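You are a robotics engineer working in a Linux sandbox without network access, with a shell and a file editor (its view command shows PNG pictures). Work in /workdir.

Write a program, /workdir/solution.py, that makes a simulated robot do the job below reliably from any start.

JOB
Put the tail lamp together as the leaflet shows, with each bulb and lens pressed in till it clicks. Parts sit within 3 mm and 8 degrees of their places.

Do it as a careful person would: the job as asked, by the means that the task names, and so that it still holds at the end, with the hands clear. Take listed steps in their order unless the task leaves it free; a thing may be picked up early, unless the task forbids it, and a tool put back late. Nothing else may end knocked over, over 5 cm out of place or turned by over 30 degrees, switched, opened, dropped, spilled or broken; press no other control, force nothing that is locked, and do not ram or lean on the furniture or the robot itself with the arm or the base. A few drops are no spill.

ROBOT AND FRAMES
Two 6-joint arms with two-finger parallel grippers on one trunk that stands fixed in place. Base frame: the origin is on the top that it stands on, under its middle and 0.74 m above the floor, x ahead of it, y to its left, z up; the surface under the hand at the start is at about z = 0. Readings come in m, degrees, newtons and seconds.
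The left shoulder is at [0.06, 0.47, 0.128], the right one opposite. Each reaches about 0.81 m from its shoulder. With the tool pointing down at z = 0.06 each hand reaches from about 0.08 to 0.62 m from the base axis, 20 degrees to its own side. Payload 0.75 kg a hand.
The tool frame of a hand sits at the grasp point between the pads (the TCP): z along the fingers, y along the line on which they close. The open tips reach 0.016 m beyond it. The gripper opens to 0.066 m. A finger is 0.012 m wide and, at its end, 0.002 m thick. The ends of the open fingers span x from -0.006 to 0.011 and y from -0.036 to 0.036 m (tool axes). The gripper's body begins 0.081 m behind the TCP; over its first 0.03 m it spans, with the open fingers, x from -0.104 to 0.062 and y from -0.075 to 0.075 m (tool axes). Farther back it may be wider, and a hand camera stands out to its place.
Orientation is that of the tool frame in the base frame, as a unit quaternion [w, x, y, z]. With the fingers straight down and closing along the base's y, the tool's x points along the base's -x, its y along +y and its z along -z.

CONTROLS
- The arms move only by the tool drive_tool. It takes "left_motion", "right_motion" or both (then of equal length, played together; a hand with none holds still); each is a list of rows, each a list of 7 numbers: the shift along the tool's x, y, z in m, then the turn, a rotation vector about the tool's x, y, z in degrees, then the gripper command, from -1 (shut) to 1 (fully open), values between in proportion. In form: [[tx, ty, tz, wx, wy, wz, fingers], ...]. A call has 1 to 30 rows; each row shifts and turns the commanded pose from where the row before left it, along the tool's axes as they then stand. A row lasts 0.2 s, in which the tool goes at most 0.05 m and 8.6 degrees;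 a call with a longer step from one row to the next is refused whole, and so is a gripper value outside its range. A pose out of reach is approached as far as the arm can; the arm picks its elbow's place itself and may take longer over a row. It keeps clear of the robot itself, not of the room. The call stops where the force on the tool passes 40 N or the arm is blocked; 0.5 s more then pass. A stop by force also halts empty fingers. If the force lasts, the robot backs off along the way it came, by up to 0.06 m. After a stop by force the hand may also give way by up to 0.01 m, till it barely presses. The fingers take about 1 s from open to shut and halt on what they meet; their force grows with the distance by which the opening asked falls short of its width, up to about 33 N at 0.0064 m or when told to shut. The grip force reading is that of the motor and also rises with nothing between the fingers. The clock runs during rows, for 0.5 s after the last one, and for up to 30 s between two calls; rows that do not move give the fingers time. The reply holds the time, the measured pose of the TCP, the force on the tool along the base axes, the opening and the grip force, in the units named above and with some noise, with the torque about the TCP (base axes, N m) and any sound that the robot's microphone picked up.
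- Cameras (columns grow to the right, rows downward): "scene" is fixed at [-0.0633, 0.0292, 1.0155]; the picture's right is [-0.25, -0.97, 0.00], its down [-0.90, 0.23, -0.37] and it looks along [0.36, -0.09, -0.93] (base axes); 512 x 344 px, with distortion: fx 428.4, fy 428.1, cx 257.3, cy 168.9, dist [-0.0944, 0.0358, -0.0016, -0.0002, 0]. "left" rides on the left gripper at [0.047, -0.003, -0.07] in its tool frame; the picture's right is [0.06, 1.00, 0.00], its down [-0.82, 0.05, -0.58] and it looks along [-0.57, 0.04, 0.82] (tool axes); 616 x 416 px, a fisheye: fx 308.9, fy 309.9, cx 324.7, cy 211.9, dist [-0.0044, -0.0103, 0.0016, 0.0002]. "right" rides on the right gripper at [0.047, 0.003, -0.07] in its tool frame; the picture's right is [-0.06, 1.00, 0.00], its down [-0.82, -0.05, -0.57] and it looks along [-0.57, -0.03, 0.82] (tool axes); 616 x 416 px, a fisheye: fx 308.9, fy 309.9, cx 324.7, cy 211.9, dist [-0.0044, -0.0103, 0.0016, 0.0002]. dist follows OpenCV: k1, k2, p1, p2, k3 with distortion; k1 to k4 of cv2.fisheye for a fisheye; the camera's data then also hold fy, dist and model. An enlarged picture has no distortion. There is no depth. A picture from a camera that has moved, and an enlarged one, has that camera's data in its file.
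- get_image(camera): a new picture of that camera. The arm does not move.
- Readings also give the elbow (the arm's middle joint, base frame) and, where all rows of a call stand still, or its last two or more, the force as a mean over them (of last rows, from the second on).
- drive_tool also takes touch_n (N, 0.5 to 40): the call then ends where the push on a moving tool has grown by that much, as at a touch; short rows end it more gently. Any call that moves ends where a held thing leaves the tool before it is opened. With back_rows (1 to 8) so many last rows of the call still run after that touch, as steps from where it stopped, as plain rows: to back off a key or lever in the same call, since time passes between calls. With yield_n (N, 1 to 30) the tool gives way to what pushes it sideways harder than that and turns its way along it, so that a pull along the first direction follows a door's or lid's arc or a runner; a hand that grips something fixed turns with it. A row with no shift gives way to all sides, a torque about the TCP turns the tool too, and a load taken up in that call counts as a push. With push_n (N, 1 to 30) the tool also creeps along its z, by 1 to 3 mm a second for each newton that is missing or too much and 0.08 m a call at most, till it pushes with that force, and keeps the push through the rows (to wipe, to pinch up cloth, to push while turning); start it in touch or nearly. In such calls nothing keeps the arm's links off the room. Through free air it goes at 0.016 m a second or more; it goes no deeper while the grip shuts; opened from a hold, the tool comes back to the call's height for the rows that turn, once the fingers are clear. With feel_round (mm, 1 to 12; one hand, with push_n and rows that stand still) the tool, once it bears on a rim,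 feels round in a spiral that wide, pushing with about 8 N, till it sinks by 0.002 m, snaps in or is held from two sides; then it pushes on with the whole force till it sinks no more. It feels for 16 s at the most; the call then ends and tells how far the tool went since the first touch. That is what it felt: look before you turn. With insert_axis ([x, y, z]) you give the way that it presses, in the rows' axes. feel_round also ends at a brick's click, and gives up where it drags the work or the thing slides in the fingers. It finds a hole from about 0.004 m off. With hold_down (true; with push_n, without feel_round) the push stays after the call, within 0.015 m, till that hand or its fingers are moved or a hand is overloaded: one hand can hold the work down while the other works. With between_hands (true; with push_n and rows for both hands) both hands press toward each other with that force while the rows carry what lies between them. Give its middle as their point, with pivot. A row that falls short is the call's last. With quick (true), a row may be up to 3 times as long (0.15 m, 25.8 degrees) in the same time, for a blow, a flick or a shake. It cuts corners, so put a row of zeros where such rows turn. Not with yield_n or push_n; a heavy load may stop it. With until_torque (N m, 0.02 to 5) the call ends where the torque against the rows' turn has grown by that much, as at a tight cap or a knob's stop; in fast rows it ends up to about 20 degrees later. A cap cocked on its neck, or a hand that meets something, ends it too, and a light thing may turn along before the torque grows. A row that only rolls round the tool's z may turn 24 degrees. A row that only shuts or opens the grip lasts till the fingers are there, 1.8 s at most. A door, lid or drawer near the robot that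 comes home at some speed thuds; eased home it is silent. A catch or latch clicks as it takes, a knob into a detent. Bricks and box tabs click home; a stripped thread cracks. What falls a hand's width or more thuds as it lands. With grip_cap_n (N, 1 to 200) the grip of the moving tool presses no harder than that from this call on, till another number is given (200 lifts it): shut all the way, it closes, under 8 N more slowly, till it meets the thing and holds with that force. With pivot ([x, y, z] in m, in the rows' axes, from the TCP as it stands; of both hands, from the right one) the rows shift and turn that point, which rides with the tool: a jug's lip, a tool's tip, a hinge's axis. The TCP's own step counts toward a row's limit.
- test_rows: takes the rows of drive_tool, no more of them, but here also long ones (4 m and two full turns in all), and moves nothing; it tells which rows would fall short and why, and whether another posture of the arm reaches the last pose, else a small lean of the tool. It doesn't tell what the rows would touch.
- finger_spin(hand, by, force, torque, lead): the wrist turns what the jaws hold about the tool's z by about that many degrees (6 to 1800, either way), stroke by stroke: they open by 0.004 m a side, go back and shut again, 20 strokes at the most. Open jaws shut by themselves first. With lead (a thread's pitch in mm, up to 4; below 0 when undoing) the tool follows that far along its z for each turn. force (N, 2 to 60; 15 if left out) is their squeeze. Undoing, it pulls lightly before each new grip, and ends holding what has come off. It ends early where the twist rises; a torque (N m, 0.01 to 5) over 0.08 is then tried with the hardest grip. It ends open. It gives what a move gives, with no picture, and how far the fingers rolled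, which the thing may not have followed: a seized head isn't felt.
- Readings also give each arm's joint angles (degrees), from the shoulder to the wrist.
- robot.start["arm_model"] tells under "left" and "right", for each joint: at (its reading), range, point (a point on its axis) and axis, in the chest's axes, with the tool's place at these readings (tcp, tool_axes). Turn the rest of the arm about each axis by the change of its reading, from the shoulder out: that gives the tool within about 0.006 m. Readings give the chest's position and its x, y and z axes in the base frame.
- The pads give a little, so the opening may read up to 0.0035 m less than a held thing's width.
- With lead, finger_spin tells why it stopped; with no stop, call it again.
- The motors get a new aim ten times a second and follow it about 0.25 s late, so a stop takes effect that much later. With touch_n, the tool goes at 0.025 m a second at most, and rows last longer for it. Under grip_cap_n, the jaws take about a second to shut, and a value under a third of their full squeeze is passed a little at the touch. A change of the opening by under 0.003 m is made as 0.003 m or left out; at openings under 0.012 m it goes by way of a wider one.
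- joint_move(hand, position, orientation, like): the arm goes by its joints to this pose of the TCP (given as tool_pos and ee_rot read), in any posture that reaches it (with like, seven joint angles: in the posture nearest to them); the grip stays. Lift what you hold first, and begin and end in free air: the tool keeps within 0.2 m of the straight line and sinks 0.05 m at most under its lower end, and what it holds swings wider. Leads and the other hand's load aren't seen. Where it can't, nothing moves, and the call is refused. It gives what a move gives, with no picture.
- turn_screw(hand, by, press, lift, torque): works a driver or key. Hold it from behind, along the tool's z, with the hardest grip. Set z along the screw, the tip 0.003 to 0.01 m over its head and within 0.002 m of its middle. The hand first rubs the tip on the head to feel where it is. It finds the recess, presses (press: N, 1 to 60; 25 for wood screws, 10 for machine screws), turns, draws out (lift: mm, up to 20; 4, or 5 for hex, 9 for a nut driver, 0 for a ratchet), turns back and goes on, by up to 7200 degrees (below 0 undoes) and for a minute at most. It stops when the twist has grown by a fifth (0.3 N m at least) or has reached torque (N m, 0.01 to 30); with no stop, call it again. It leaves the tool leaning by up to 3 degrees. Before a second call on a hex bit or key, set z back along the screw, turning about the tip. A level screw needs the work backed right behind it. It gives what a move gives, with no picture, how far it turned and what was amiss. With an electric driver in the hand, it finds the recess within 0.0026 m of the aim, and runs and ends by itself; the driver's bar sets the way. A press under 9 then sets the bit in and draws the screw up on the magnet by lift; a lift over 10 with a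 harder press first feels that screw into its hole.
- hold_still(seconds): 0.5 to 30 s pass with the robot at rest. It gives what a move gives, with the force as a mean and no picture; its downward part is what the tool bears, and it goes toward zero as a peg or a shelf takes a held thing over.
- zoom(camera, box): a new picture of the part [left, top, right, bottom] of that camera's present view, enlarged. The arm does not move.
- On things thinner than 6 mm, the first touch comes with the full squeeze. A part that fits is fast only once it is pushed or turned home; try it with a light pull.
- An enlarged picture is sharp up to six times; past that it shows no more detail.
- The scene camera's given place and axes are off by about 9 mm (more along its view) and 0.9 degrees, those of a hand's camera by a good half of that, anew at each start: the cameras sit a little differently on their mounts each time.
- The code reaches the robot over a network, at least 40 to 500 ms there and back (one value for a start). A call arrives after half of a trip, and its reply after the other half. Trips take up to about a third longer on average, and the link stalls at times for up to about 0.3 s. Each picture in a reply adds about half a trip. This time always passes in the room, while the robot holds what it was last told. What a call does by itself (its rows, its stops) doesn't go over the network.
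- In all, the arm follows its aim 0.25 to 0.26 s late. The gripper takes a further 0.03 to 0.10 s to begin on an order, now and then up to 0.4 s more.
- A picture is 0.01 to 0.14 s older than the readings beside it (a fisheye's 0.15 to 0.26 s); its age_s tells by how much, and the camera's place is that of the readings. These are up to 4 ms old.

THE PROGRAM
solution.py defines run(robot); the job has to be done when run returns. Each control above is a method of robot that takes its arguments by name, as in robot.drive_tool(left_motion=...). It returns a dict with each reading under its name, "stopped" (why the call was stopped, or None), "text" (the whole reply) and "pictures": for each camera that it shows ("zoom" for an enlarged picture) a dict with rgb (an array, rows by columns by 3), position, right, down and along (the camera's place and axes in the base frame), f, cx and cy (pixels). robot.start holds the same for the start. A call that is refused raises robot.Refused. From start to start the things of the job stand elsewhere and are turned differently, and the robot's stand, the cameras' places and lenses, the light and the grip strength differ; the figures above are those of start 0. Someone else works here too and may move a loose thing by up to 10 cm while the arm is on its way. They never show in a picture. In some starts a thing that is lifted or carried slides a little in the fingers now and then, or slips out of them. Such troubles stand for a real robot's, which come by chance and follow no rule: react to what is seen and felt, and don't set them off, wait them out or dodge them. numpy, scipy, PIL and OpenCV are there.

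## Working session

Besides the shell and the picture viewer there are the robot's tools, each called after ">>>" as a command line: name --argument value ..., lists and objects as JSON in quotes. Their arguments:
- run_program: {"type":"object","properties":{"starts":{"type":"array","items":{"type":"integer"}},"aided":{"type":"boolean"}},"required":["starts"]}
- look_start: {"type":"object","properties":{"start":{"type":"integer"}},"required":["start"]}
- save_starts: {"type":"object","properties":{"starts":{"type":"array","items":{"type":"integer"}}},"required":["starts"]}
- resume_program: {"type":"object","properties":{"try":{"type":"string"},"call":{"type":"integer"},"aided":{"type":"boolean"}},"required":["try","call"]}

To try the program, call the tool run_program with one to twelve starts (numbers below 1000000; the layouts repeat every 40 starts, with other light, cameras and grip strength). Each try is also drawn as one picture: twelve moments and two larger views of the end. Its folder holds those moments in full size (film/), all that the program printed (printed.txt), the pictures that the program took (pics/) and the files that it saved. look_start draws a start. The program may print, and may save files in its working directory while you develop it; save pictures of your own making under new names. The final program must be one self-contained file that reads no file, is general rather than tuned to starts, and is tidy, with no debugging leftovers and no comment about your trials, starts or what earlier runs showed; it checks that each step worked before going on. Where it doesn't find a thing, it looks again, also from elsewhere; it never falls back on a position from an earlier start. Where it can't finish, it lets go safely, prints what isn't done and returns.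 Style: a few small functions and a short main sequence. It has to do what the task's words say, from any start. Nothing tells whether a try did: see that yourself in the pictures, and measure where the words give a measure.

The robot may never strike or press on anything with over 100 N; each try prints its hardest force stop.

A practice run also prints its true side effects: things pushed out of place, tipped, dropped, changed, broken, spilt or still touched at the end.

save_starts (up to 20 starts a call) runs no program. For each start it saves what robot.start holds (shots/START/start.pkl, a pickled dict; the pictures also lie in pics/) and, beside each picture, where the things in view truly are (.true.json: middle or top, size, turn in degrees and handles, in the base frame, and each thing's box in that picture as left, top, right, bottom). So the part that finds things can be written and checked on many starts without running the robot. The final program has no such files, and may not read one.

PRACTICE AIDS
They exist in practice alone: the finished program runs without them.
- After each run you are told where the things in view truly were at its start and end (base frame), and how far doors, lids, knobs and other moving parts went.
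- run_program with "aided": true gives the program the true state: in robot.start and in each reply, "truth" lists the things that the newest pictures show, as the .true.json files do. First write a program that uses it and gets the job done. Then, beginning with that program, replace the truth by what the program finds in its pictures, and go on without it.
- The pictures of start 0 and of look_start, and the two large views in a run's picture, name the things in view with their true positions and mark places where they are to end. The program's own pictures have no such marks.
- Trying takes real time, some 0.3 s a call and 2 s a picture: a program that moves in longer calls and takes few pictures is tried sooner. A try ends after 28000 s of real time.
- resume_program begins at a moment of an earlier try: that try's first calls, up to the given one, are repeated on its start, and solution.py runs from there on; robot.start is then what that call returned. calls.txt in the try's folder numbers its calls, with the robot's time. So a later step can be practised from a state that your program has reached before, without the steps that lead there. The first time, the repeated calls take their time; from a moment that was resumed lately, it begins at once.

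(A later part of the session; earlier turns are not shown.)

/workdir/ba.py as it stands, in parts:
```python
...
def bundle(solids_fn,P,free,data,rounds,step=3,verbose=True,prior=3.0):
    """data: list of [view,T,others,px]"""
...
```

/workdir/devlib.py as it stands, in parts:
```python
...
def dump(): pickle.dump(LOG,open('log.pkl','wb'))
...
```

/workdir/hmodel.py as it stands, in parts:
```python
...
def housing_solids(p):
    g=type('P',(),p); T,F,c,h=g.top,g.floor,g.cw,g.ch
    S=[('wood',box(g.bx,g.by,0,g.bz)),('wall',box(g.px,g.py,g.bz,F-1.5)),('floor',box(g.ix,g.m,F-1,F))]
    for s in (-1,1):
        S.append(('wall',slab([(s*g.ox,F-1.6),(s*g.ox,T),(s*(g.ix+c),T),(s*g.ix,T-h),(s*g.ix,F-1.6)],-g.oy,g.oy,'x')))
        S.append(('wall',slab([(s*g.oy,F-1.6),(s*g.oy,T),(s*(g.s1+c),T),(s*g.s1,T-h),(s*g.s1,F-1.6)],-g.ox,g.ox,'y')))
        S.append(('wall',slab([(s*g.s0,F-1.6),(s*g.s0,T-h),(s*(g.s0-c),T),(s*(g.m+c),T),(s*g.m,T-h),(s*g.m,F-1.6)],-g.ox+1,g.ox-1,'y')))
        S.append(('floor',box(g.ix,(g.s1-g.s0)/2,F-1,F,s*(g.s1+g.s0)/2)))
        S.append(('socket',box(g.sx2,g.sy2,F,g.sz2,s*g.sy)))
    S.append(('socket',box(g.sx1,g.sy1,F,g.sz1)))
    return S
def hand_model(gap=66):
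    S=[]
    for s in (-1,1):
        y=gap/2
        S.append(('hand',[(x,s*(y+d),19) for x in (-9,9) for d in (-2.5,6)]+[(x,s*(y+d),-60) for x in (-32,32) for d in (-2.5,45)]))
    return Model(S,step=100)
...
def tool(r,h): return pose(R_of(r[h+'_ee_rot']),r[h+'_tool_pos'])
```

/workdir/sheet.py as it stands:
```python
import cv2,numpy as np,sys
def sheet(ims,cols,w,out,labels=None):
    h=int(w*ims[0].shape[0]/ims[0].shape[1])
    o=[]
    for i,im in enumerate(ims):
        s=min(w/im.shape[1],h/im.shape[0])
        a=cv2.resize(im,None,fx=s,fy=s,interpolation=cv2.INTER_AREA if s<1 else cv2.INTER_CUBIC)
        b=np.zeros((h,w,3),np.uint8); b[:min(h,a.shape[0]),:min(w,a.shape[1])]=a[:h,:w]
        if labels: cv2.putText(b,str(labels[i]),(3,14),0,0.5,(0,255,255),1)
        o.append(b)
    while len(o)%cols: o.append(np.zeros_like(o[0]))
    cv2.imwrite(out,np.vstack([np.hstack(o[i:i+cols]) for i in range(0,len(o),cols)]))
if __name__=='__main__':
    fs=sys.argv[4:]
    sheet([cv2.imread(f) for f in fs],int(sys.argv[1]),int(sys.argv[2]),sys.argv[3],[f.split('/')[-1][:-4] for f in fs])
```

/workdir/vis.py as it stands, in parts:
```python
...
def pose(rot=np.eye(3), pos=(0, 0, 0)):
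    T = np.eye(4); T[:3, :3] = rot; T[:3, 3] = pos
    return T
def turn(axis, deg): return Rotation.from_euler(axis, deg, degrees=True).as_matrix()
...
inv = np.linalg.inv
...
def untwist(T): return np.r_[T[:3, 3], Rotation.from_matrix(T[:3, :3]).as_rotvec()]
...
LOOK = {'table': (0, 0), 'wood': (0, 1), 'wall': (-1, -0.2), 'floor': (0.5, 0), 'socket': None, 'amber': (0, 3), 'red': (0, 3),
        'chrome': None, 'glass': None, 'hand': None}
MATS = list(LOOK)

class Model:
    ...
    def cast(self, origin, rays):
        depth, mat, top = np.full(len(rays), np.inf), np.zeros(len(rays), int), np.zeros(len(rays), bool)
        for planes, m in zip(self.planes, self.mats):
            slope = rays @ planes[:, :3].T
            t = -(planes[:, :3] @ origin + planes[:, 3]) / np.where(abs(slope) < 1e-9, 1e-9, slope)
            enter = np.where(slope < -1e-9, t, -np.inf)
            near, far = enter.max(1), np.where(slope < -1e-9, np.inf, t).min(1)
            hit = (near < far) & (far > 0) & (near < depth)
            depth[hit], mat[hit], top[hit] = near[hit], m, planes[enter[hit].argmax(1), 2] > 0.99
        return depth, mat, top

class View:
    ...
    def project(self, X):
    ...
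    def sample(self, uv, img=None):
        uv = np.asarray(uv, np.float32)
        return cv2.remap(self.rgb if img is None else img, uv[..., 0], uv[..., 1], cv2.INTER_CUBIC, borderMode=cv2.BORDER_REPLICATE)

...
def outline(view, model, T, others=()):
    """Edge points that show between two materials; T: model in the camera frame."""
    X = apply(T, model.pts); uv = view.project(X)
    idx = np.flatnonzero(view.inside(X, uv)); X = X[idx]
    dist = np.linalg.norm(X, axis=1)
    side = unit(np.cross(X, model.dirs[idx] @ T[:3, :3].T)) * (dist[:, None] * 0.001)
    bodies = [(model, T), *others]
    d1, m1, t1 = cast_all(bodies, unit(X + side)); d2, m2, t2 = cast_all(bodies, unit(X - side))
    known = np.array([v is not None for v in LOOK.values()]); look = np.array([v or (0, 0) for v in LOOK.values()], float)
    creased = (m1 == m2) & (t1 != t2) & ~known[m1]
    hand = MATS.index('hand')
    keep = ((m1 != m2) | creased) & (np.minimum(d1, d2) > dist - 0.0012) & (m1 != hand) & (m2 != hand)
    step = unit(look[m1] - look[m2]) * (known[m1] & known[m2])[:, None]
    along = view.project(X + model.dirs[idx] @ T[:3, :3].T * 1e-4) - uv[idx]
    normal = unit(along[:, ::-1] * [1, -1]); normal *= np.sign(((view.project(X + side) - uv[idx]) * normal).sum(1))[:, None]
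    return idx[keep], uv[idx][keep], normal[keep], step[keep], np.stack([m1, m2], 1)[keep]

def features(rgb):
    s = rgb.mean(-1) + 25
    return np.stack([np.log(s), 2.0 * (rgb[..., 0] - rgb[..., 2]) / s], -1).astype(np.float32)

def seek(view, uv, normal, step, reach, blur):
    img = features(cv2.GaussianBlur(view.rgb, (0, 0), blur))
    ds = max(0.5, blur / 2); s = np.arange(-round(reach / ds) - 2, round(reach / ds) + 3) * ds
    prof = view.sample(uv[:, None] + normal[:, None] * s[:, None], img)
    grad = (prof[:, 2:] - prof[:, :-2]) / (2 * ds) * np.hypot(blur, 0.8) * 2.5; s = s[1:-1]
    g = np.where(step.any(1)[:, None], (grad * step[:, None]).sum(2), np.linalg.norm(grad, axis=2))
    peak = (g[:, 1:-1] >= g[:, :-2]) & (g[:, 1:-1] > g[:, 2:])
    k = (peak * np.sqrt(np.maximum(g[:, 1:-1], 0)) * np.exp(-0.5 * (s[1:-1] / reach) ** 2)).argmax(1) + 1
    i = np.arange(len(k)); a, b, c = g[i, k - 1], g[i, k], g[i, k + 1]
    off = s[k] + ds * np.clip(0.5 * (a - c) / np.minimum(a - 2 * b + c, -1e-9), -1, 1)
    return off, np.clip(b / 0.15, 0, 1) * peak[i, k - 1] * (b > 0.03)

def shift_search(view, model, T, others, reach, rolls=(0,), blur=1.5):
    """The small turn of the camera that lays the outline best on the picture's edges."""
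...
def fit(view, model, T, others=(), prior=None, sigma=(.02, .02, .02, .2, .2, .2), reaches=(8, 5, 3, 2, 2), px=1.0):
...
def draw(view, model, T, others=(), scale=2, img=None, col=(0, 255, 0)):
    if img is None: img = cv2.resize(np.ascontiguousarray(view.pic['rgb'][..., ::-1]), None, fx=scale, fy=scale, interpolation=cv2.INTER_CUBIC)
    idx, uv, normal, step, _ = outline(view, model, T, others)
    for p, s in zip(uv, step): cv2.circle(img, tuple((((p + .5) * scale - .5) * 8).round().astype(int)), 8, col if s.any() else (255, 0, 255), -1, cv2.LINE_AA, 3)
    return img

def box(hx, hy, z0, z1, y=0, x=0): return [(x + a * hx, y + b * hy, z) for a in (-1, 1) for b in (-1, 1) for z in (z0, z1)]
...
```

View /workdir/v/a.png

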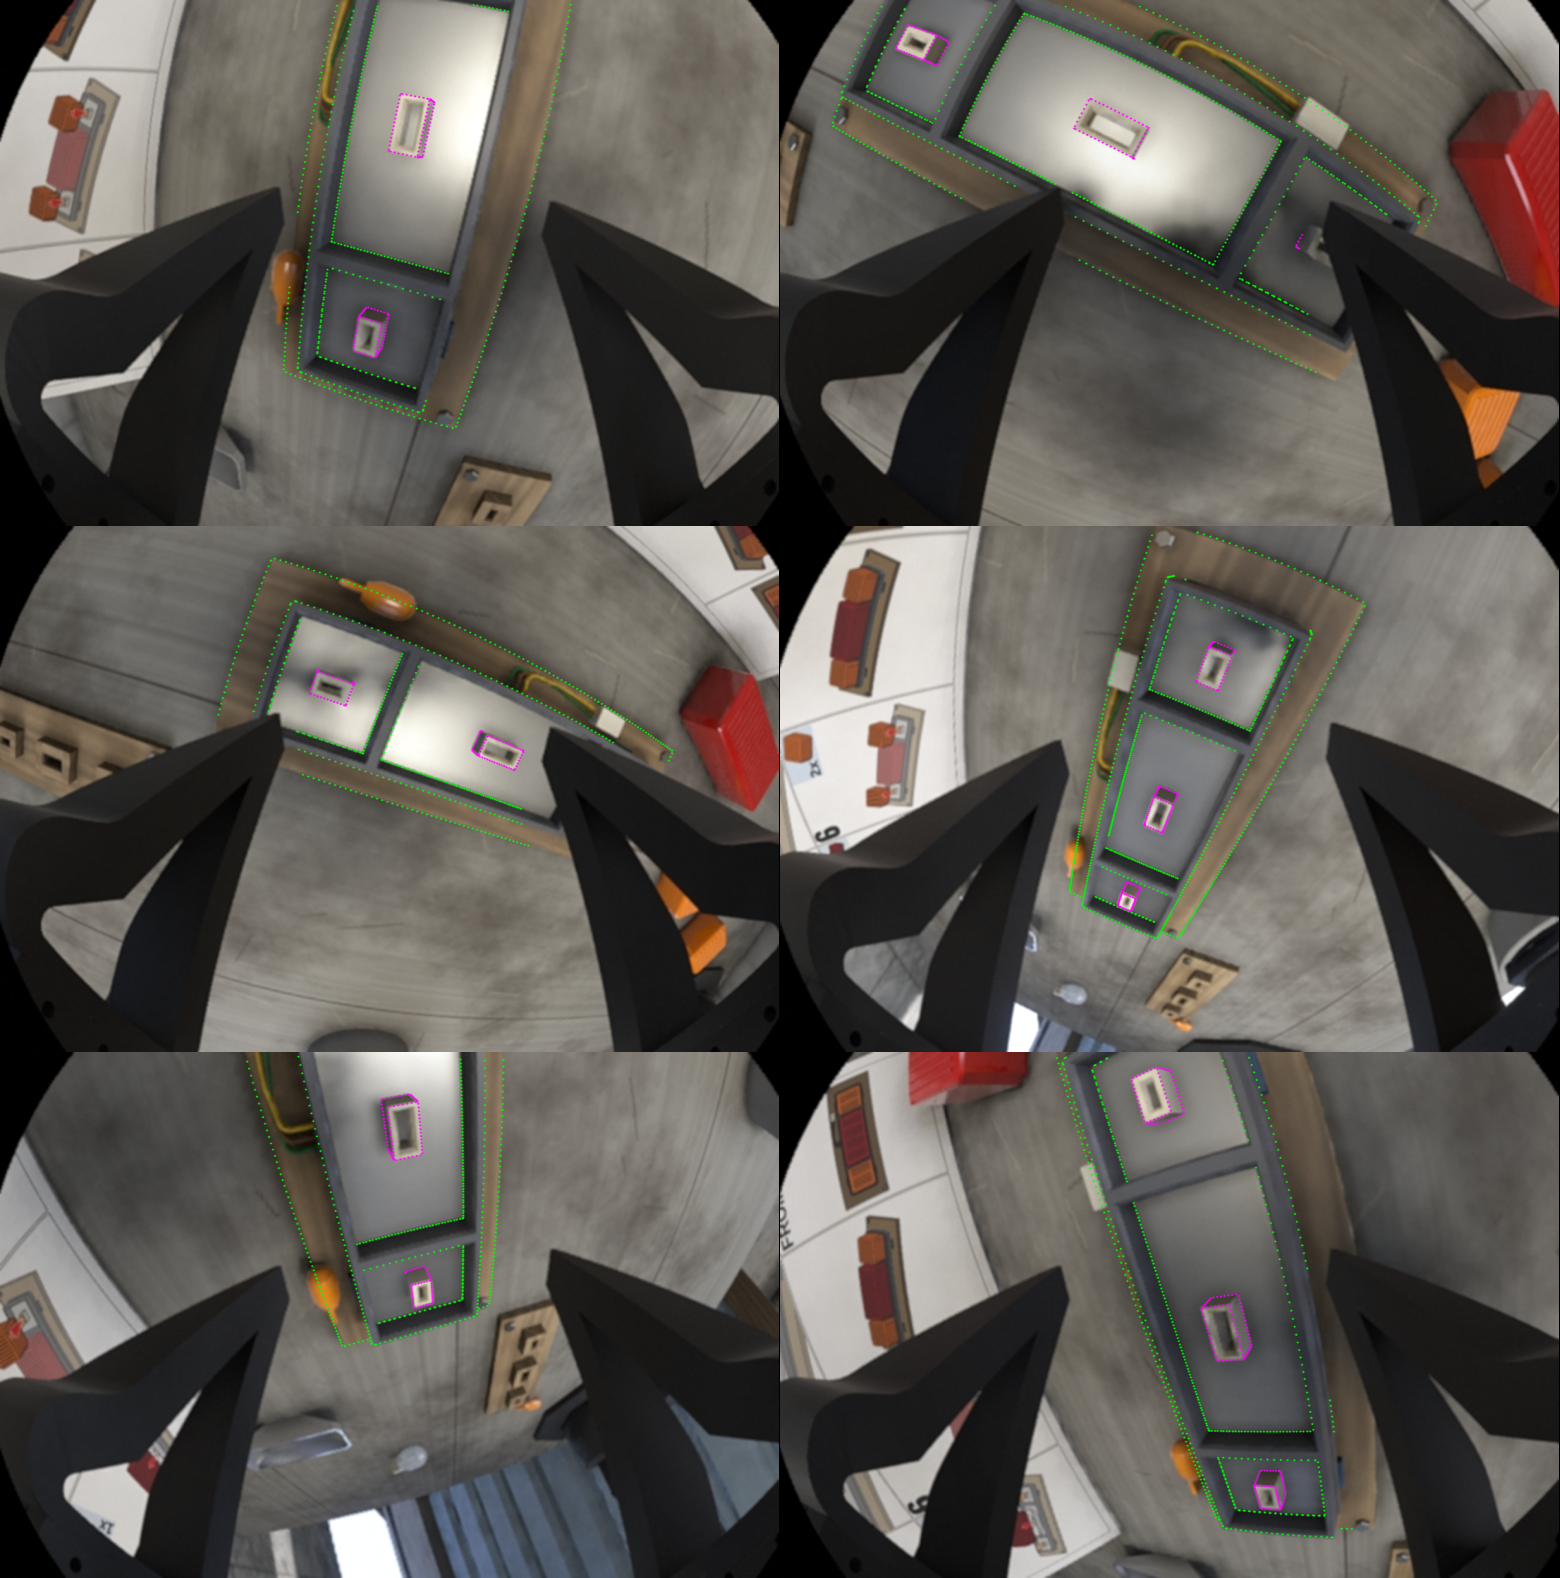

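```bash
cd /workdir; python3 - <<'E'
s=open('vis.py').read()
s=s.replace("""def features(rgb):
    s = rgb.mean(-1) + 25
    return np.stack([np.log(s), 2.0 * (rgb[..., 0] - rgb[..., 2]) / s], -1).astype(np.float32)
""","""GAMMA=1.0
def features(rgb, blur):
    rgb = cv2.GaussianBlur((rgb/128)**GAMMA*128, (0, 0), blur)
    grey = rgb.mean(-1)
    warm = rgb[..., 0] - rgb[..., 2]
    return np.stack([grey, 2 * warm, grey + 25], -1)
""")
s=s.replace("img = features(cv2.GaussianBlur(view.rgb, (0, 0), blur))\n    ds","img = features(view.rgb, blur)\n    ds")
s=s.replace("grad = (prof[:, 2:] - prof[:, :-2]) / (2 * ds)","grad = (prof[:, 2:, :2] - prof[:, :-2, :2]) / prof[..., 2].mean(1)[:, None, None] / (2 * ds)")
s=s.replace("""    img = features(cv2.GaussianBlur(view.rgb, (0, 0), blur))
    gx, gy = (cv2.Sobel(img, -1, *d, scale=blur * 2.5 / 8) for""","""    img = features(view.rgb, blur)
    gx, gy = (cv2.Sobel(img, -1, *d, scale=blur * 2.5 / 8)[..., :2] / img[..., 2:] for""")
open('vis.py','w').write(s)
s=open('hmodel.py').read()
s=s.replace("('wood',box(g.bx,g.by,0,g.bz))","('wood',box(g.bx,g.by,g.bb,g.bz-g.bc)+box(g.bx-g.bc,g.by-g.bc,g.bb+1,g.bz))")
open('hmodel.py','w').write(s)
E
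cat > t4.py <<'E'
from ba import *
import pickle,vis,sys
from sheet import sheet
vis.GAMMA=float(sys.argv[1])
HM=hand_model(); out=pickle.load(open('cal.pkl','rb'))
P=pickle.load(open('HP.pkl','rb')); P.update(bc=0.8,bb=0.3,ch=4,cw=1.4,top=31,floor=21,sz1=31,sz2=31)
M=Model(housing_solids(P))
data=[]
for s,L,T,q in out[::2]:
    v=View(L['pic']); oth=[(HM,inv(v.T)@tool(L['r'],L['h']))]
    data.append([v,fit(v,M,T,oth)[0],oth,1.])
TH=pose(turn('z',-1),(.318,.034,0)); zs=[]
L=pickle.load(open('runs/005_start0/log.pkl','rb'))
for a,b in zip(L[0::2],L[1::2]):
    if a[0] in('ab2','h1','h2','h3','h4'):
        v=View(a[2]); camtool=inv(View(out[0][1]['pic']).T)@tool(out[0][1]['r'],'left'); oth=[(HM,camtool)]
        T=shift_search(v,M,inv(v.T)@TH,oth,40,(-6,-3,0,3,6),2.5)[0]; T,q,_=fit(v,M,T,oth)
        z=View(b[2]); T2,q2,_=fit(z,M,T,oth,px=2.5); print(q,q2,untwist(inv(T)@T2)*[1e3,1e3,1e3,57,57,57])
        zs.append([z,T2,oth,1.5]); data.append([v,T,oth,1.])
data+=zs
free=[k for k in P if k not in('by','bz','bb')]
P=bundle(housing_solids,P,free,data,[3,3,3,2,2,2,2,2],prior=1)
M=Model(housing_solids(P))
sheet([draw(d[0],M,d[1],d[2],1) for d in zs],3,520,'v/a.png')
pickle.dump(P,open(f'HP{sys.argv[1]}.pkl','wb'))
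E
python3 t4.py 2.2 | tail -2 & python3 t4.py 1.0; wait
```

```text
0.8068965517241379 0.7428571428571429 [ 0.13228487  0.14681063 -0.12599277 -0.53559458 -0.76618551 -0.21682937]
0.7222222222222222 0.7989949748743719 [ 0.15875179  0.25755115 -0.54651162  0.07353674  0.29599156  0.00527459]
0.7196765498652291 0.8102564102564103 [ 0.28068361  0.38488913 -0.15986061  0.12842056 -0.04884955 -0.04636099]
0.6626865671641791 0.7325581395348837 [-0.07766196  0.27070639  0.39217952  0.18572997  0.00111718  0.10275407]
0.6251874062968515 0.6940509915014165 [ 0.47232553 -0.65179857  0.11469019  0.02733085 -0.13762873  0.09261576]
3 0.74 0.334 bx=49.99 ox=31.24 oy=118.41 top=31.43 floor=20.85 ix=26.07 m=54.20 s0=62.80 s1=113.23 cw=1.27 ch=5.01 sy=88.00 sx1=5.50 sy1=10.99 sz1=31.37 sx2=5.12 sy2=8.53 sz2=31.36 px=30.86 py=116.74 bc=0.19
3 0.77 0.269 bx=49.94 ox=31.19 oy=118.42 top=31.61 floor=20.79 ix=26.08 m=54.24 s0=62.86 s1=113.32 cw=1.09 ch=7.14 sy=88.06 sx1=5.48 sy1=11.00 sz1=31.44 sx2=5.10 sy2=8.52 sz2=31.40 px=30.90 py=116.79 bc=0.02
3 0.784 0.244 bx=49.94 ox=31.17 oy=118.38 top=31.67 floor=20.79 ix=26.09 m=54.25 s0=62.85 s1=113.33 cw=1.01 ch=7.77 sy=88.07 sx1=5.49 sy1=11.00 sz1=31.45 sx2=5.10 sy2=8.52 sz2=31.42 px=30.95 py=116.79 bc=-0.01
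2 0.792 0.229 bx=49.95 ox=31.14 oy=118.38 top=31.71 floor=20.80 ix=26.10 m=54.26 s0=62.84 s1=113.35 cw=0.98 ch=8.12 sy=88.07 sx1=5.49 sy1=11.01 sz1=31.47 sx2=5.10 sy2=8.52 sz2=31.43 px=31.00 py=116.78 bc=-0.00
2 0.793 0.218 bx=49.96 ox=31.12 oy=118.37 top=31.75 floor=20.82 ix=26.10 m=54.26 s0=62.84 s1=113.35 cw=0.97 ch=8.79 sy=88.06 sx1=5.49 sy1=11.01 sz1=31.49 sx2=5.10 sy2=8.52 sz2=31.45 px=31.04 py=116.76 bc=-0.00
2 0.794 0.217 bx=49.96 ox=31.10 oy=118.33 top=31.78 floor=20.83 ix=26.09 m=54.25 s0=62.83 s1=113.34 cw=0.97 ch=9.92 sy=88.05 sx1=5.49 sy1=11.01 sz1=31.51 sx2=5.10 sy2=8.52 sz2=31.47 px=31.06 py=116.74 bc=-0.00
2 0.792 0.227 bx=49.96 ox=31.10 oy=118.32 top=31.79 floor=20.84 ix=26.09 m=54.25 s0=62.83 s1=113.34 cw=0.98 ch=11.61 sy=88.05 sx1=5.49 sy1=11.01 sz1=31.52 sx2=5.10 sy2=8.52 sz2=31.47 px=31.08 py=116.75 bc=-0.00
2 0.801 0.227 bx=49.96 ox=31.10 oy=118.31 top=31.81 floor=20.90 ix=26.06 m=54.22 s0=62.85 s1=113.28 cw=0.99 ch=11.24 sy=88.03 sx1=5.49 sy1=11.00 sz1=31.56 sx2=5.10 sy2=8.52 sz2=31.49 px=31.09 py=116.73 bc=-0.00
sd bx=0.02 ox=0.03 oy=0.06 top=0.06 floor=0.06 ix=0.02 m=0.03 s0=0.04 s1=0.05 cw=0.03 ch=0.14 sy=0.04 sx1=0.01 sy1=0.02 sz1=0.07 sx2=0.01 sy2=0.02 sz2=0.07 px=0.06 py=0.12 bc=0.02
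2 0.801 0.218 bx=49.80 ox=31.01 oy=118.34 top=31.94 floor=20.61 ix=25.99 m=54.11 s0=63.07 s1=113.26 cw=1.13 ch=11.32 sy=88.12 sx1=5.44 sy1=10.99 sz1=31.40 sx2=5.03 sy2=8.46 sz2=31.36 px=30.64 py=116.74 bc=-0.00
sd bx=0.02 ox=0.02 oy=0.06 top=0.06 floor=0.06 ix=0.02 m=0.03 s0=0.04 s1=0.05 cw=0.03 ch=0.05 sy=0.04 sx1=0.01 sy1=0.02 sz1=0.07 sx2=0.01 sy2=0.02 sz2=0.07 px=0.06 py=0.13 bc=0.02
```

View /workdir/v/a.png

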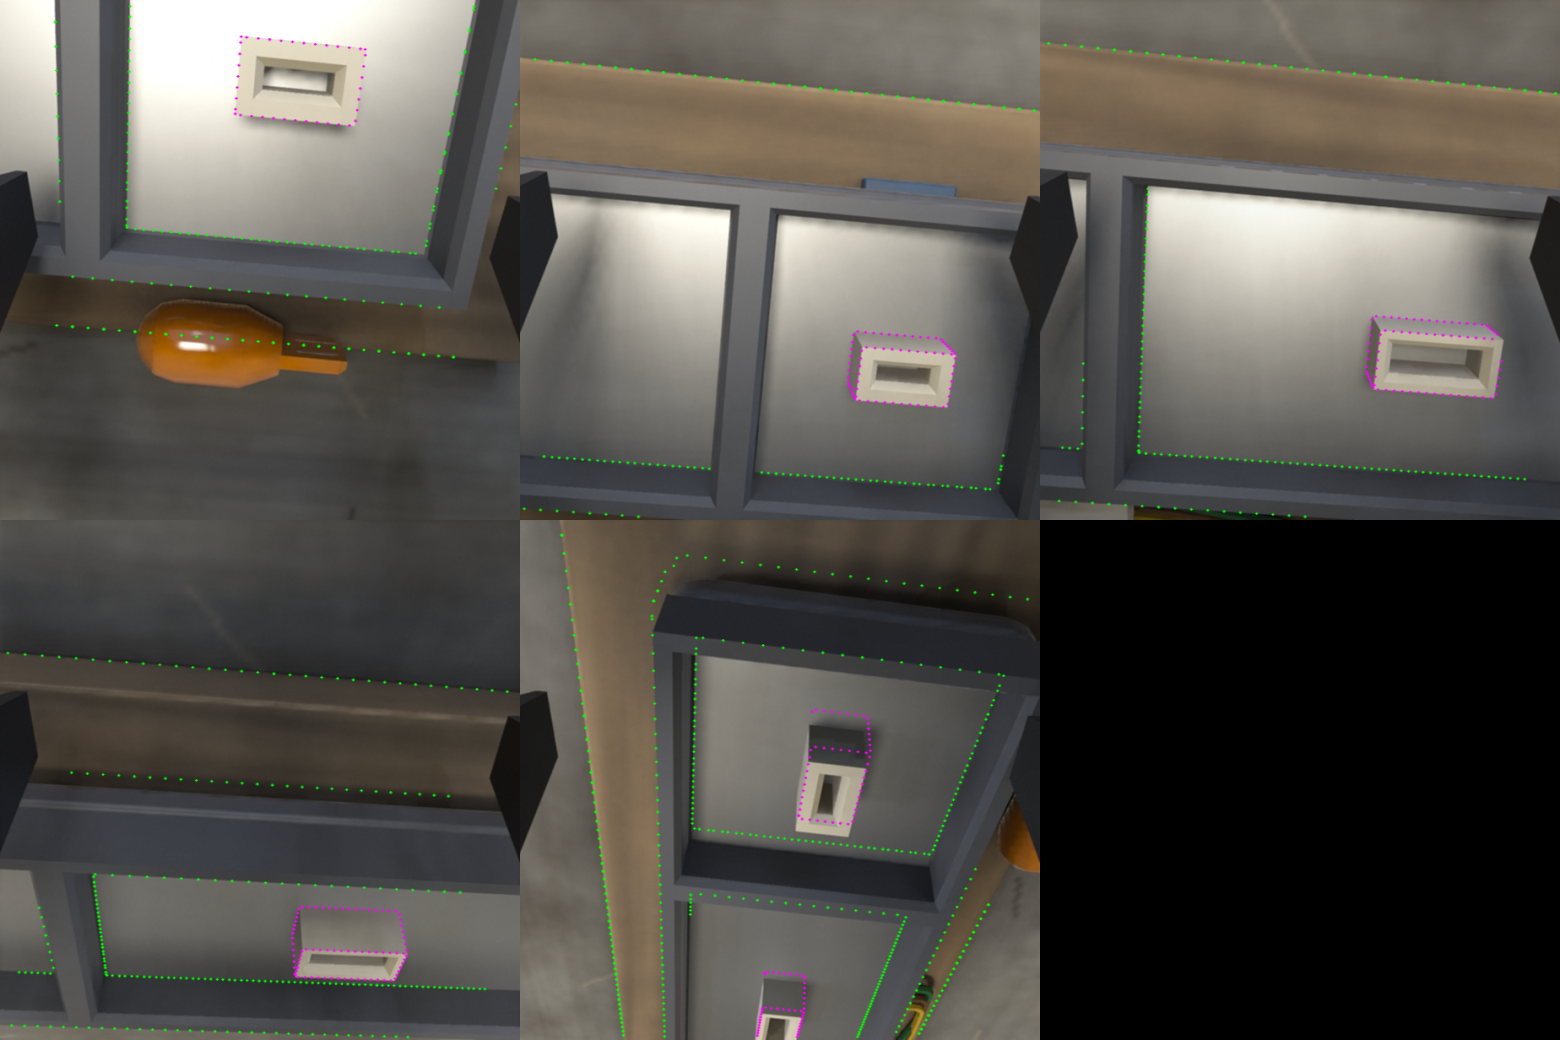

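```bash
cd /workdir; python3 - <<'E'
s=open('vis.py').read()
s=s.replace("top = np.full(len(rays), np.inf), np.zeros(len(rays), int), np.zeros(len(rays), bool)","top = np.full(len(rays), np.inf), np.zeros(len(rays), int), np.zeros(len(rays))")
s=s.replace("planes[enter[hit].argmax(1), 2] > 0.99","planes[enter[hit].argmax(1), 2]")
s=s.replace("creased = (m1 == m2) & (t1 != t2) & ~known[m1]","creased = (m1 == m2) & (abs(t1 - t2) > 0.2) & np.isin(m1, [MATS.index(m) for m in CREASE])")
s=s.replace("MATS = list(LOOK)","MATS = list(LOOK)\nCREASE=['socket','chrome']")
s=s.replace("(known[m1] & known[m2])[:, None]","(known[m1] & known[m2])[:, None]")
open('vis.py','w').write(s)
s=open('hmodel.py').read()
s=s.replace("('wood',box(g.bx,g.by,g.bb,g.bz-g.bc)+box(g.bx-g.bc,g.by-g.bc,g.bb+1,g.bz))","('wood',box(g.bx,g.by,g.bb,g.bz))").replace("box(g.px,g.py,g.bz,F-1.5)","box(g.px,g.py,g.pz,F-1.5)")
open('hmodel.py','w').write(s)
s=open('t4.py').read()
s=s.replace("P.update(bc=0.8,bb=0.3,ch=4,cw=1.4,top=31,floor=21,sz1=31,sz2=31)","P.update(bb=0.3,ch=3.5,cw=1.5,top=31,floor=21,sz1=31.4,sz2=31.4,pz=15,px=31,py=118)")
s=s.replace("T=shift_search(v,M,inv(v.T)@TH,oth,40,(-6,-3,0,3,6),2.5)[0]; T,q,_=fit(v,M,T,oth)","T,q,_=max((fit(v,M,shift_search(v,M,inv(v.T)@TH@pose(pos=(0,0,dz)),oth,40,(-6,-3,0,3,6),2.5)[0],oth) for dz in(-.01,-.005,0,.005,.01)),key=lambda x:x[1])")
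s=s.replace("'bz','bb')]","'bz')]\nvis.CREASE.append('wall')").replace("zs.append([z,T2,oth,1.5])","zs.append([z,T2,oth,1.5])").replace("data+=zs","data=data[::2]+zs*3").replace("[3,3,3,2,2,2,2,2]","[4,4,3,3,2,2,2,2,1.5,1.5]")
open('t4.py','w').write(s)
E
python3 t4.py 1.6 | tail -2 & python3 t4.py 1.0 | sed -n '1,6p;14,$p'; wait
```

```text
0.7933333333333333 0.7361111111111112 [-0.12234492  0.19209314  0.03306983 -0.4788803  -0.017019   -0.18346803]
0.7142857142857143 0.7969543147208121 [ 0.1881252   0.2852418  -0.29294018  0.13399291 -0.00366205 -0.00245265]
0.6918918918918919 0.785 [ 0.27373099  0.31222261 -0.15802882 -0.05104394 -0.04803897 -0.0198912 ]
0.640625 0.6809338521400778 [ 0.04438738  0.28032     0.33458031  0.47477844 -0.10367429  0.34409152]
0.7506925207756233 0.775623268698061 [ 0.44557654 -0.05223362  0.13407891  0.06098406 -0.15023754  0.06123996]
4 0.507 0.596 bx=49.96 ox=31.29 oy=118.36 top=31.06 floor=20.78 ix=26.04 m=54.26 s0=62.78 s1=113.08 cw=1.54 ch=3.92 sy=88.02 sx1=5.49 sy1=11.03 sz1=31.37 sx2=5.09 sy2=8.51 sz2=31.29 px=31.06 py=118.22 bb=-0.16 pz=14.37
1.5 0.724 0.191 bx=49.89 ox=30.85 oy=117.95 top=32.36 floor=20.92 ix=26.01 m=54.04 s0=63.04 s1=113.11 cw=1.97 ch=5.61 sy=88.08 sx1=5.47 sy1=10.99 sz1=31.47 sx2=5.08 sy2=8.49 sz2=31.40 px=30.80 py=118.66 bb=2.54 pz=15.26
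1.5 0.722 0.2 bx=49.89 ox=30.84 oy=117.94 top=32.38 floor=20.93 ix=26.01 m=54.04 s0=63.05 s1=113.10 cw=1.98 ch=5.64 sy=88.07 sx1=5.47 sy1=10.99 sz1=31.43 sx2=5.08 sy2=8.48 sz2=31.41 px=30.81 py=118.68 bb=2.60 pz=15.31
sd bx=0.03 ox=0.02 oy=0.07 top=0.09 floor=0.09 ix=0.02 m=0.04 s0=0.05 s1=0.07 cw=0.02 ch=0.07 sy=0.05 sx1=0.02 sy1=0.02 sz1=0.11 sx2=0.01 sy2=0.02 sz2=0.10 px=0.08 py=0.08 bb=0.20 pz=0.14
1.5 0.727 0.182 bx=49.85 ox=30.87 oy=118.01 top=32.35 floor=20.95 ix=25.98 m=54.02 s0=63.17 s1=113.14 cw=2.05 ch=5.18 sy=88.12 sx1=5.47 sy1=11.00 sz1=31.44 sx2=5.07 sy2=8.46 sz2=31.41 px=30.88 py=118.13 bb=2.99 pz=15.50
sd bx=0.03 ox=0.02 oy=0.07 top=0.10 floor=0.10 ix=0.02 m=0.04 s0=0.05 s1=0.07 cw=0.01 ch=0.05 sy=0.06 sx1=0.02 sy1=0.02 sz1=0.12 sx2=0.01 sy2=0.02 sz2=0.11 px=0.09 py=0.10 bb=0.20 pz=0.16
```

View /workdir/v/a.png

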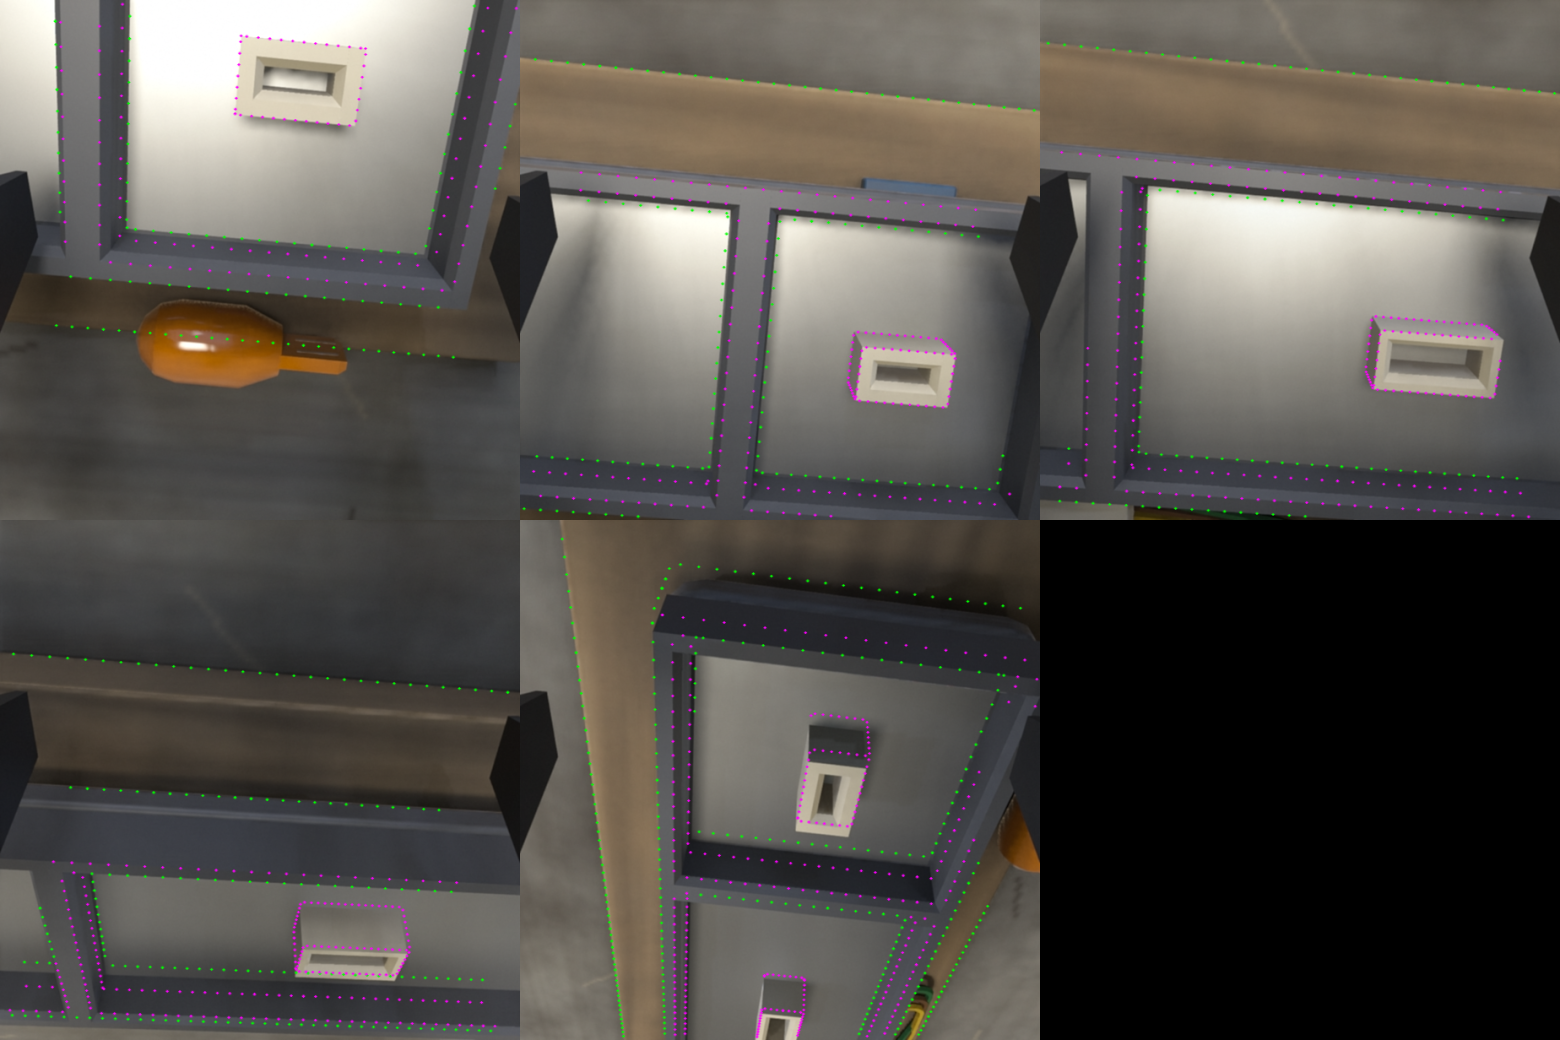

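```bash
cd /workdir; cat > t5.py <<'E'
from ba import *
import pickle,vis,sys
from sheet import sheet
HM=hand_model(); out=pickle.load(open('cal.pkl','rb'))
P=dict(bx=50,by=140,bz=10,bb=0,ox=31,oy=118,top=32.4,floor=21,ix=26,m=54,s0=63,s1=113,cw=2,ch=5.5,sy=88,sx1=5.5,sy1=11,sz1=31.4,sx2=5.05,sy2=8.5,sz2=31.4,px=31,py=118,pz=15.5)
M=Model(housing_solids(P)); ims=[]
TH=pose(turn('z',-1),(.318,.034,0)); zs=[]
L=pickle.load(open('runs/005_start0/log.pkl','rb'))
for a,b in zip(L[0::2],L[1::2]):
    if a[0] in('h3','h4'):
        v=View(a[2]); camtool=inv(View(out[0][1]['pic']).T)@tool(out[0][1]['r'],'left'); oth=[(HM,camtool)]
        T,q,_=max((fit(v,M,shift_search(v,M,inv(v.T)@TH@pose(pos=(0,0,dz)),oth,40,(-6,-3,0,3,6),2.5)[0],oth) for dz in(-.01,-.005,0,.005,.01)),key=lambda x:x[1])
        z=View(b[2]); T2,q2,_=fit(z,M,T,oth,px=2.5); print(q,q2,untwist(inv(T)@T2)*[1e3,1e3,1e3,57,57,57])
        ims+=[draw(v,M,T,oth,3)[50:950,450:1400],draw(z,M,T2,oth,1)]
sheet(ims,2,780,'v/a.png')
E
python3 t5.py
```

```text
0.7659574468085106 0.7935222672064778 [ 0.0126415   0.56581068  0.40540161  0.30271865 -0.08393734  0.19688282]
0.5994436717663422 0.9211267605633803 [ 0.51026595 -0.73199006  0.40238027  0.18828781 -0.2655513   0.00278394]
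```

View /workdir/v/a.png

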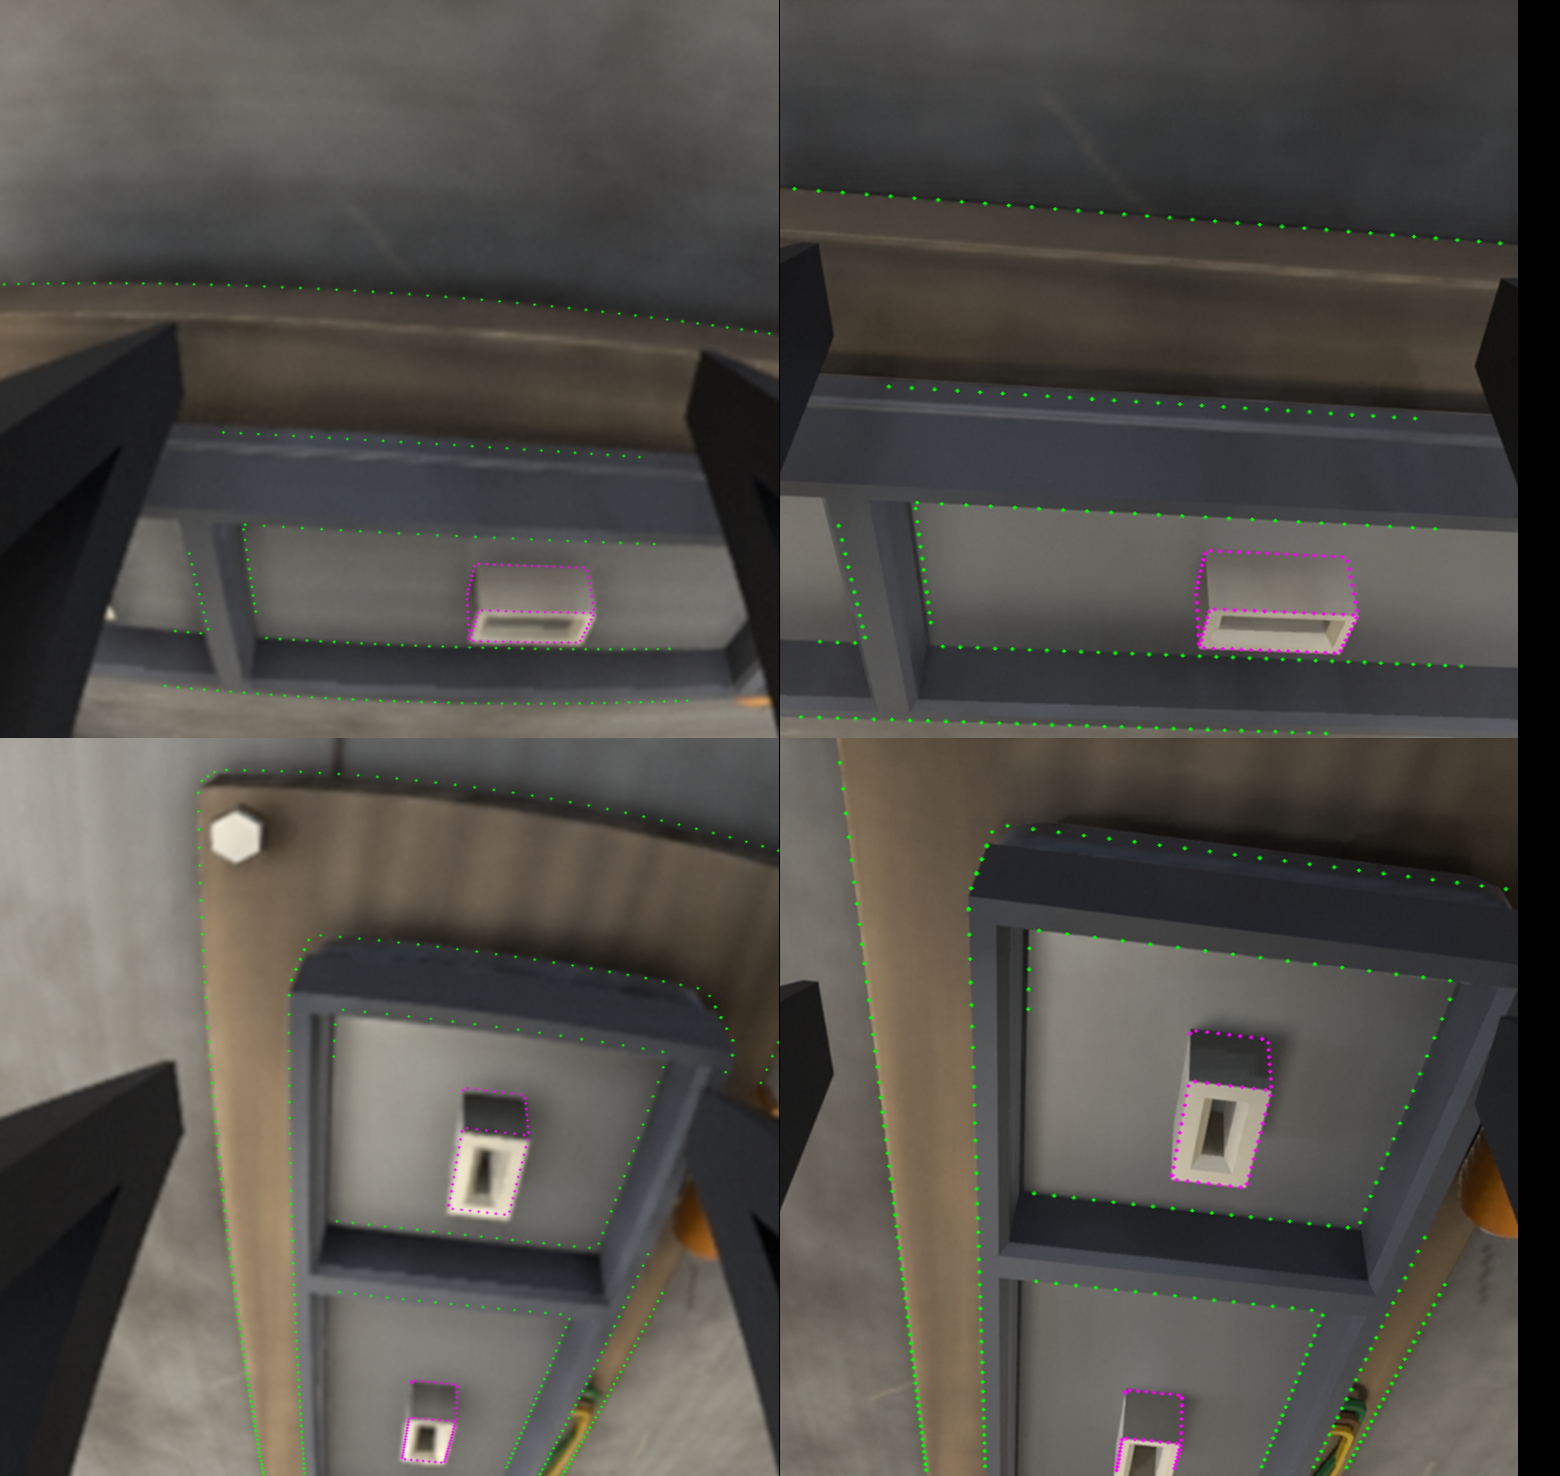

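```bash
cd /workdir; python3 - <<'E'
s=open('t4.py').read()
s=s.replace("P=pickle.load(open('HP.pkl','rb')); P.update(bb=0.3,ch=3.5,cw=1.5,top=31,floor=21,sz1=31.4,sz2=31.4,pz=15,px=31,py=118)","P=dict(bx=50,by=140,bz=10,bb=0,ox=31,oy=118,top=32.4,floor=21,ix=26,m=54,s0=63,s1=113,cw=2,ch=5.5,sy=88,sx1=5.5,sy1=11,sz1=31.4,sx2=5.05,sy2=8.5,sz2=31.4,px=32.5,py=119.5,pz=16)")
s=s.replace("[4,4,3,3,2,2,2,2,1.5,1.5]","[3,2,2,2,1.5,1.5,1.5]")
open('t4.py','w').write(s)
E
python3 t4.py 1.5 | tail -2 & python3 t4.py 1.0 | sed -n '1,6p;12,$p'; wait
python3 - <<'E'
import sys; sys.path.insert(0,'/workdir')
from hmodel import *
import pickle
L=pickle.load(open('/workdir/runs/005_start0/log.pkl','rb'))
for a,b in list(zip(L[0::2],L[1::2]))[:8]:
    v,z=View(a[2]),View(b[2])
    u=np.stack(np.meshgrid(np.arange(616.),np.arange(616.)),-1)
    X=np.concatenate([(u-z.c)/z.f,np.ones((616,616,1))],-1)
    w=v.sample(v.project(X)).mean(-1); g=cv2.GaussianBlur(z.rgb.mean(-1),(0,0),2)
    W=np.eye(2,3,dtype=np.float32); cc,W=cv2.findTransformECC(w,g,W,cv2.MOTION_AFFINE)
    print(a[0],W.round(4).ravel(), W@[308,308,1]-308, z.f)
E
```

```text
0.8379629629629629 0.9 [-0.06927609  0.24639478  0.40860283 -0.15134609 -0.0504267  -0.0284385 ]
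0.7345132743362832 0.6933333333333334 [ 0.16540702  0.30685358 -0.04079475 -0.02534065 -0.27500353 -0.02035038]
0.7195402298850575 0.7162162162162162 [ 0.27627242  0.26836897  0.07440748 -0.0771237  -0.65894389 -0.01981228]
0.7560975609756098 0.8987854251012146 [ 0.03541941  0.48415641  0.35221578  0.19255978 -0.11172402  0.10725366]
0.601115760111576 0.6991643454038997 [ 4.32775406e-01 -1.24097346e+00  4.52360000e-04  1.06660045e-01
 -2.00203735e-01  6.22569952e-02]
1.5 0.745 0.221 bx=49.89 bb=0.83 ox=30.85 oy=117.96 top=32.37 floor=20.84 ix=26.03 m=54.07 s0=63.09 s1=113.16 cw=1.98 ch=5.97 sy=88.11 sx1=5.48 sy1=10.99 sz1=31.43 sx2=5.08 sy2=8.47 sz2=31.40 px=32.01 py=119.32 pz=15.57
1.5 0.745 0.216 bx=49.89 bb=0.82 ox=30.85 oy=117.96 top=32.36 floor=20.82 ix=26.04 m=54.07 s0=63.08 s1=113.16 cw=1.97 ch=5.99 sy=88.11 sx1=5.48 sy1=10.99 sz1=31.41 sx2=5.08 sy2=8.47 sz2=31.38 px=32.01 py=119.32 pz=15.55
sd bx=0.03 bb=0.17 ox=0.02 oy=0.07 top=0.09 floor=0.10 ix=0.02 m=0.04 s0=0.04 s1=0.07 cw=0.01 ch=0.07 sy=0.06 sx1=0.01 sy1=0.02 sz1=0.10 sx2=0.01 sy2=0.02 sz2=0.11 px=0.03 py=0.09 pz=0.11
1.5 0.768 0.19 bx=49.88 bb=0.85 ox=30.84 oy=117.98 top=32.44 floor=20.85 ix=26.03 m=54.08 s0=63.07 s1=113.14 cw=1.98 ch=5.94 sy=88.10 sx1=5.47 sy1=10.99 sz1=31.48 sx2=5.07 sy2=8.47 sz2=31.45 px=31.99 py=119.06 pz=15.59
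sd bx=0.03 bb=0.16 ox=0.02 oy=0.06 top=0.09 floor=0.09 ix=0.02 m=0.04 s0=0.04 s1=0.06 cw=0.01 ch=0.06 sy=0.05 sx1=0.01 sy1=0.02 sz1=0.09 sx2=0.01 sy2=0.02 sz2=0.10 px=0.02 py=0.07 pz=0.11
refl [9.9910e-01 6.0000e-04 1.2683e+00 1.2000e-03 1.0012e+00 1.2262e+00] [1.17507616 1.96654351] [780.3 780.3]
refl2 [ 1.0001e+00  2.6000e-03  5.6220e-01 -1.1000e-03  1.0031e+00  1.1515e+00] [1.3923239  1.77325459] [780.3 780.3]
sb [ 9.9930e-01 -1.0000e-03  1.7552e+00 -1.0000e-04  9.9920e-01  2.3077e+00] [1.23285976 2.01804225] [780.3 780.3]
sb2 [9.9960e-01 1.0000e-03 1.2635e+00 5.0000e-04 9.9900e-01 1.9911e+00] [1.46298835 1.83214719] [780.3 780.3]
ab [ 9.9730e-01 -2.1000e-03  2.4931e+00 -4.0000e-04  9.9670e-01  3.0054e+00] [1.03232744 1.85153119] [780.3 780.3]
rack [9.9750e-01 3.2000e-03 1.3225e+00 1.0000e-04 9.9750e-01 1.2421e+00] [1.53700191 0.48465034] [780.3 780.3]
ab2 [ 1.0006e+00  7.0000e-04  1.7057e+00 -7.0000e-04  9.9980e-01  3.8510e-01] [2.11895948 0.12115091] [780.3 780.3]
h1 [ 1.0017e+00 -1.6000e-03  2.1460e+00 -9.0000e-04  9.9830e-01  2.8686e+00] [2.18147235 2.07102123] [780.3 780.3]
```

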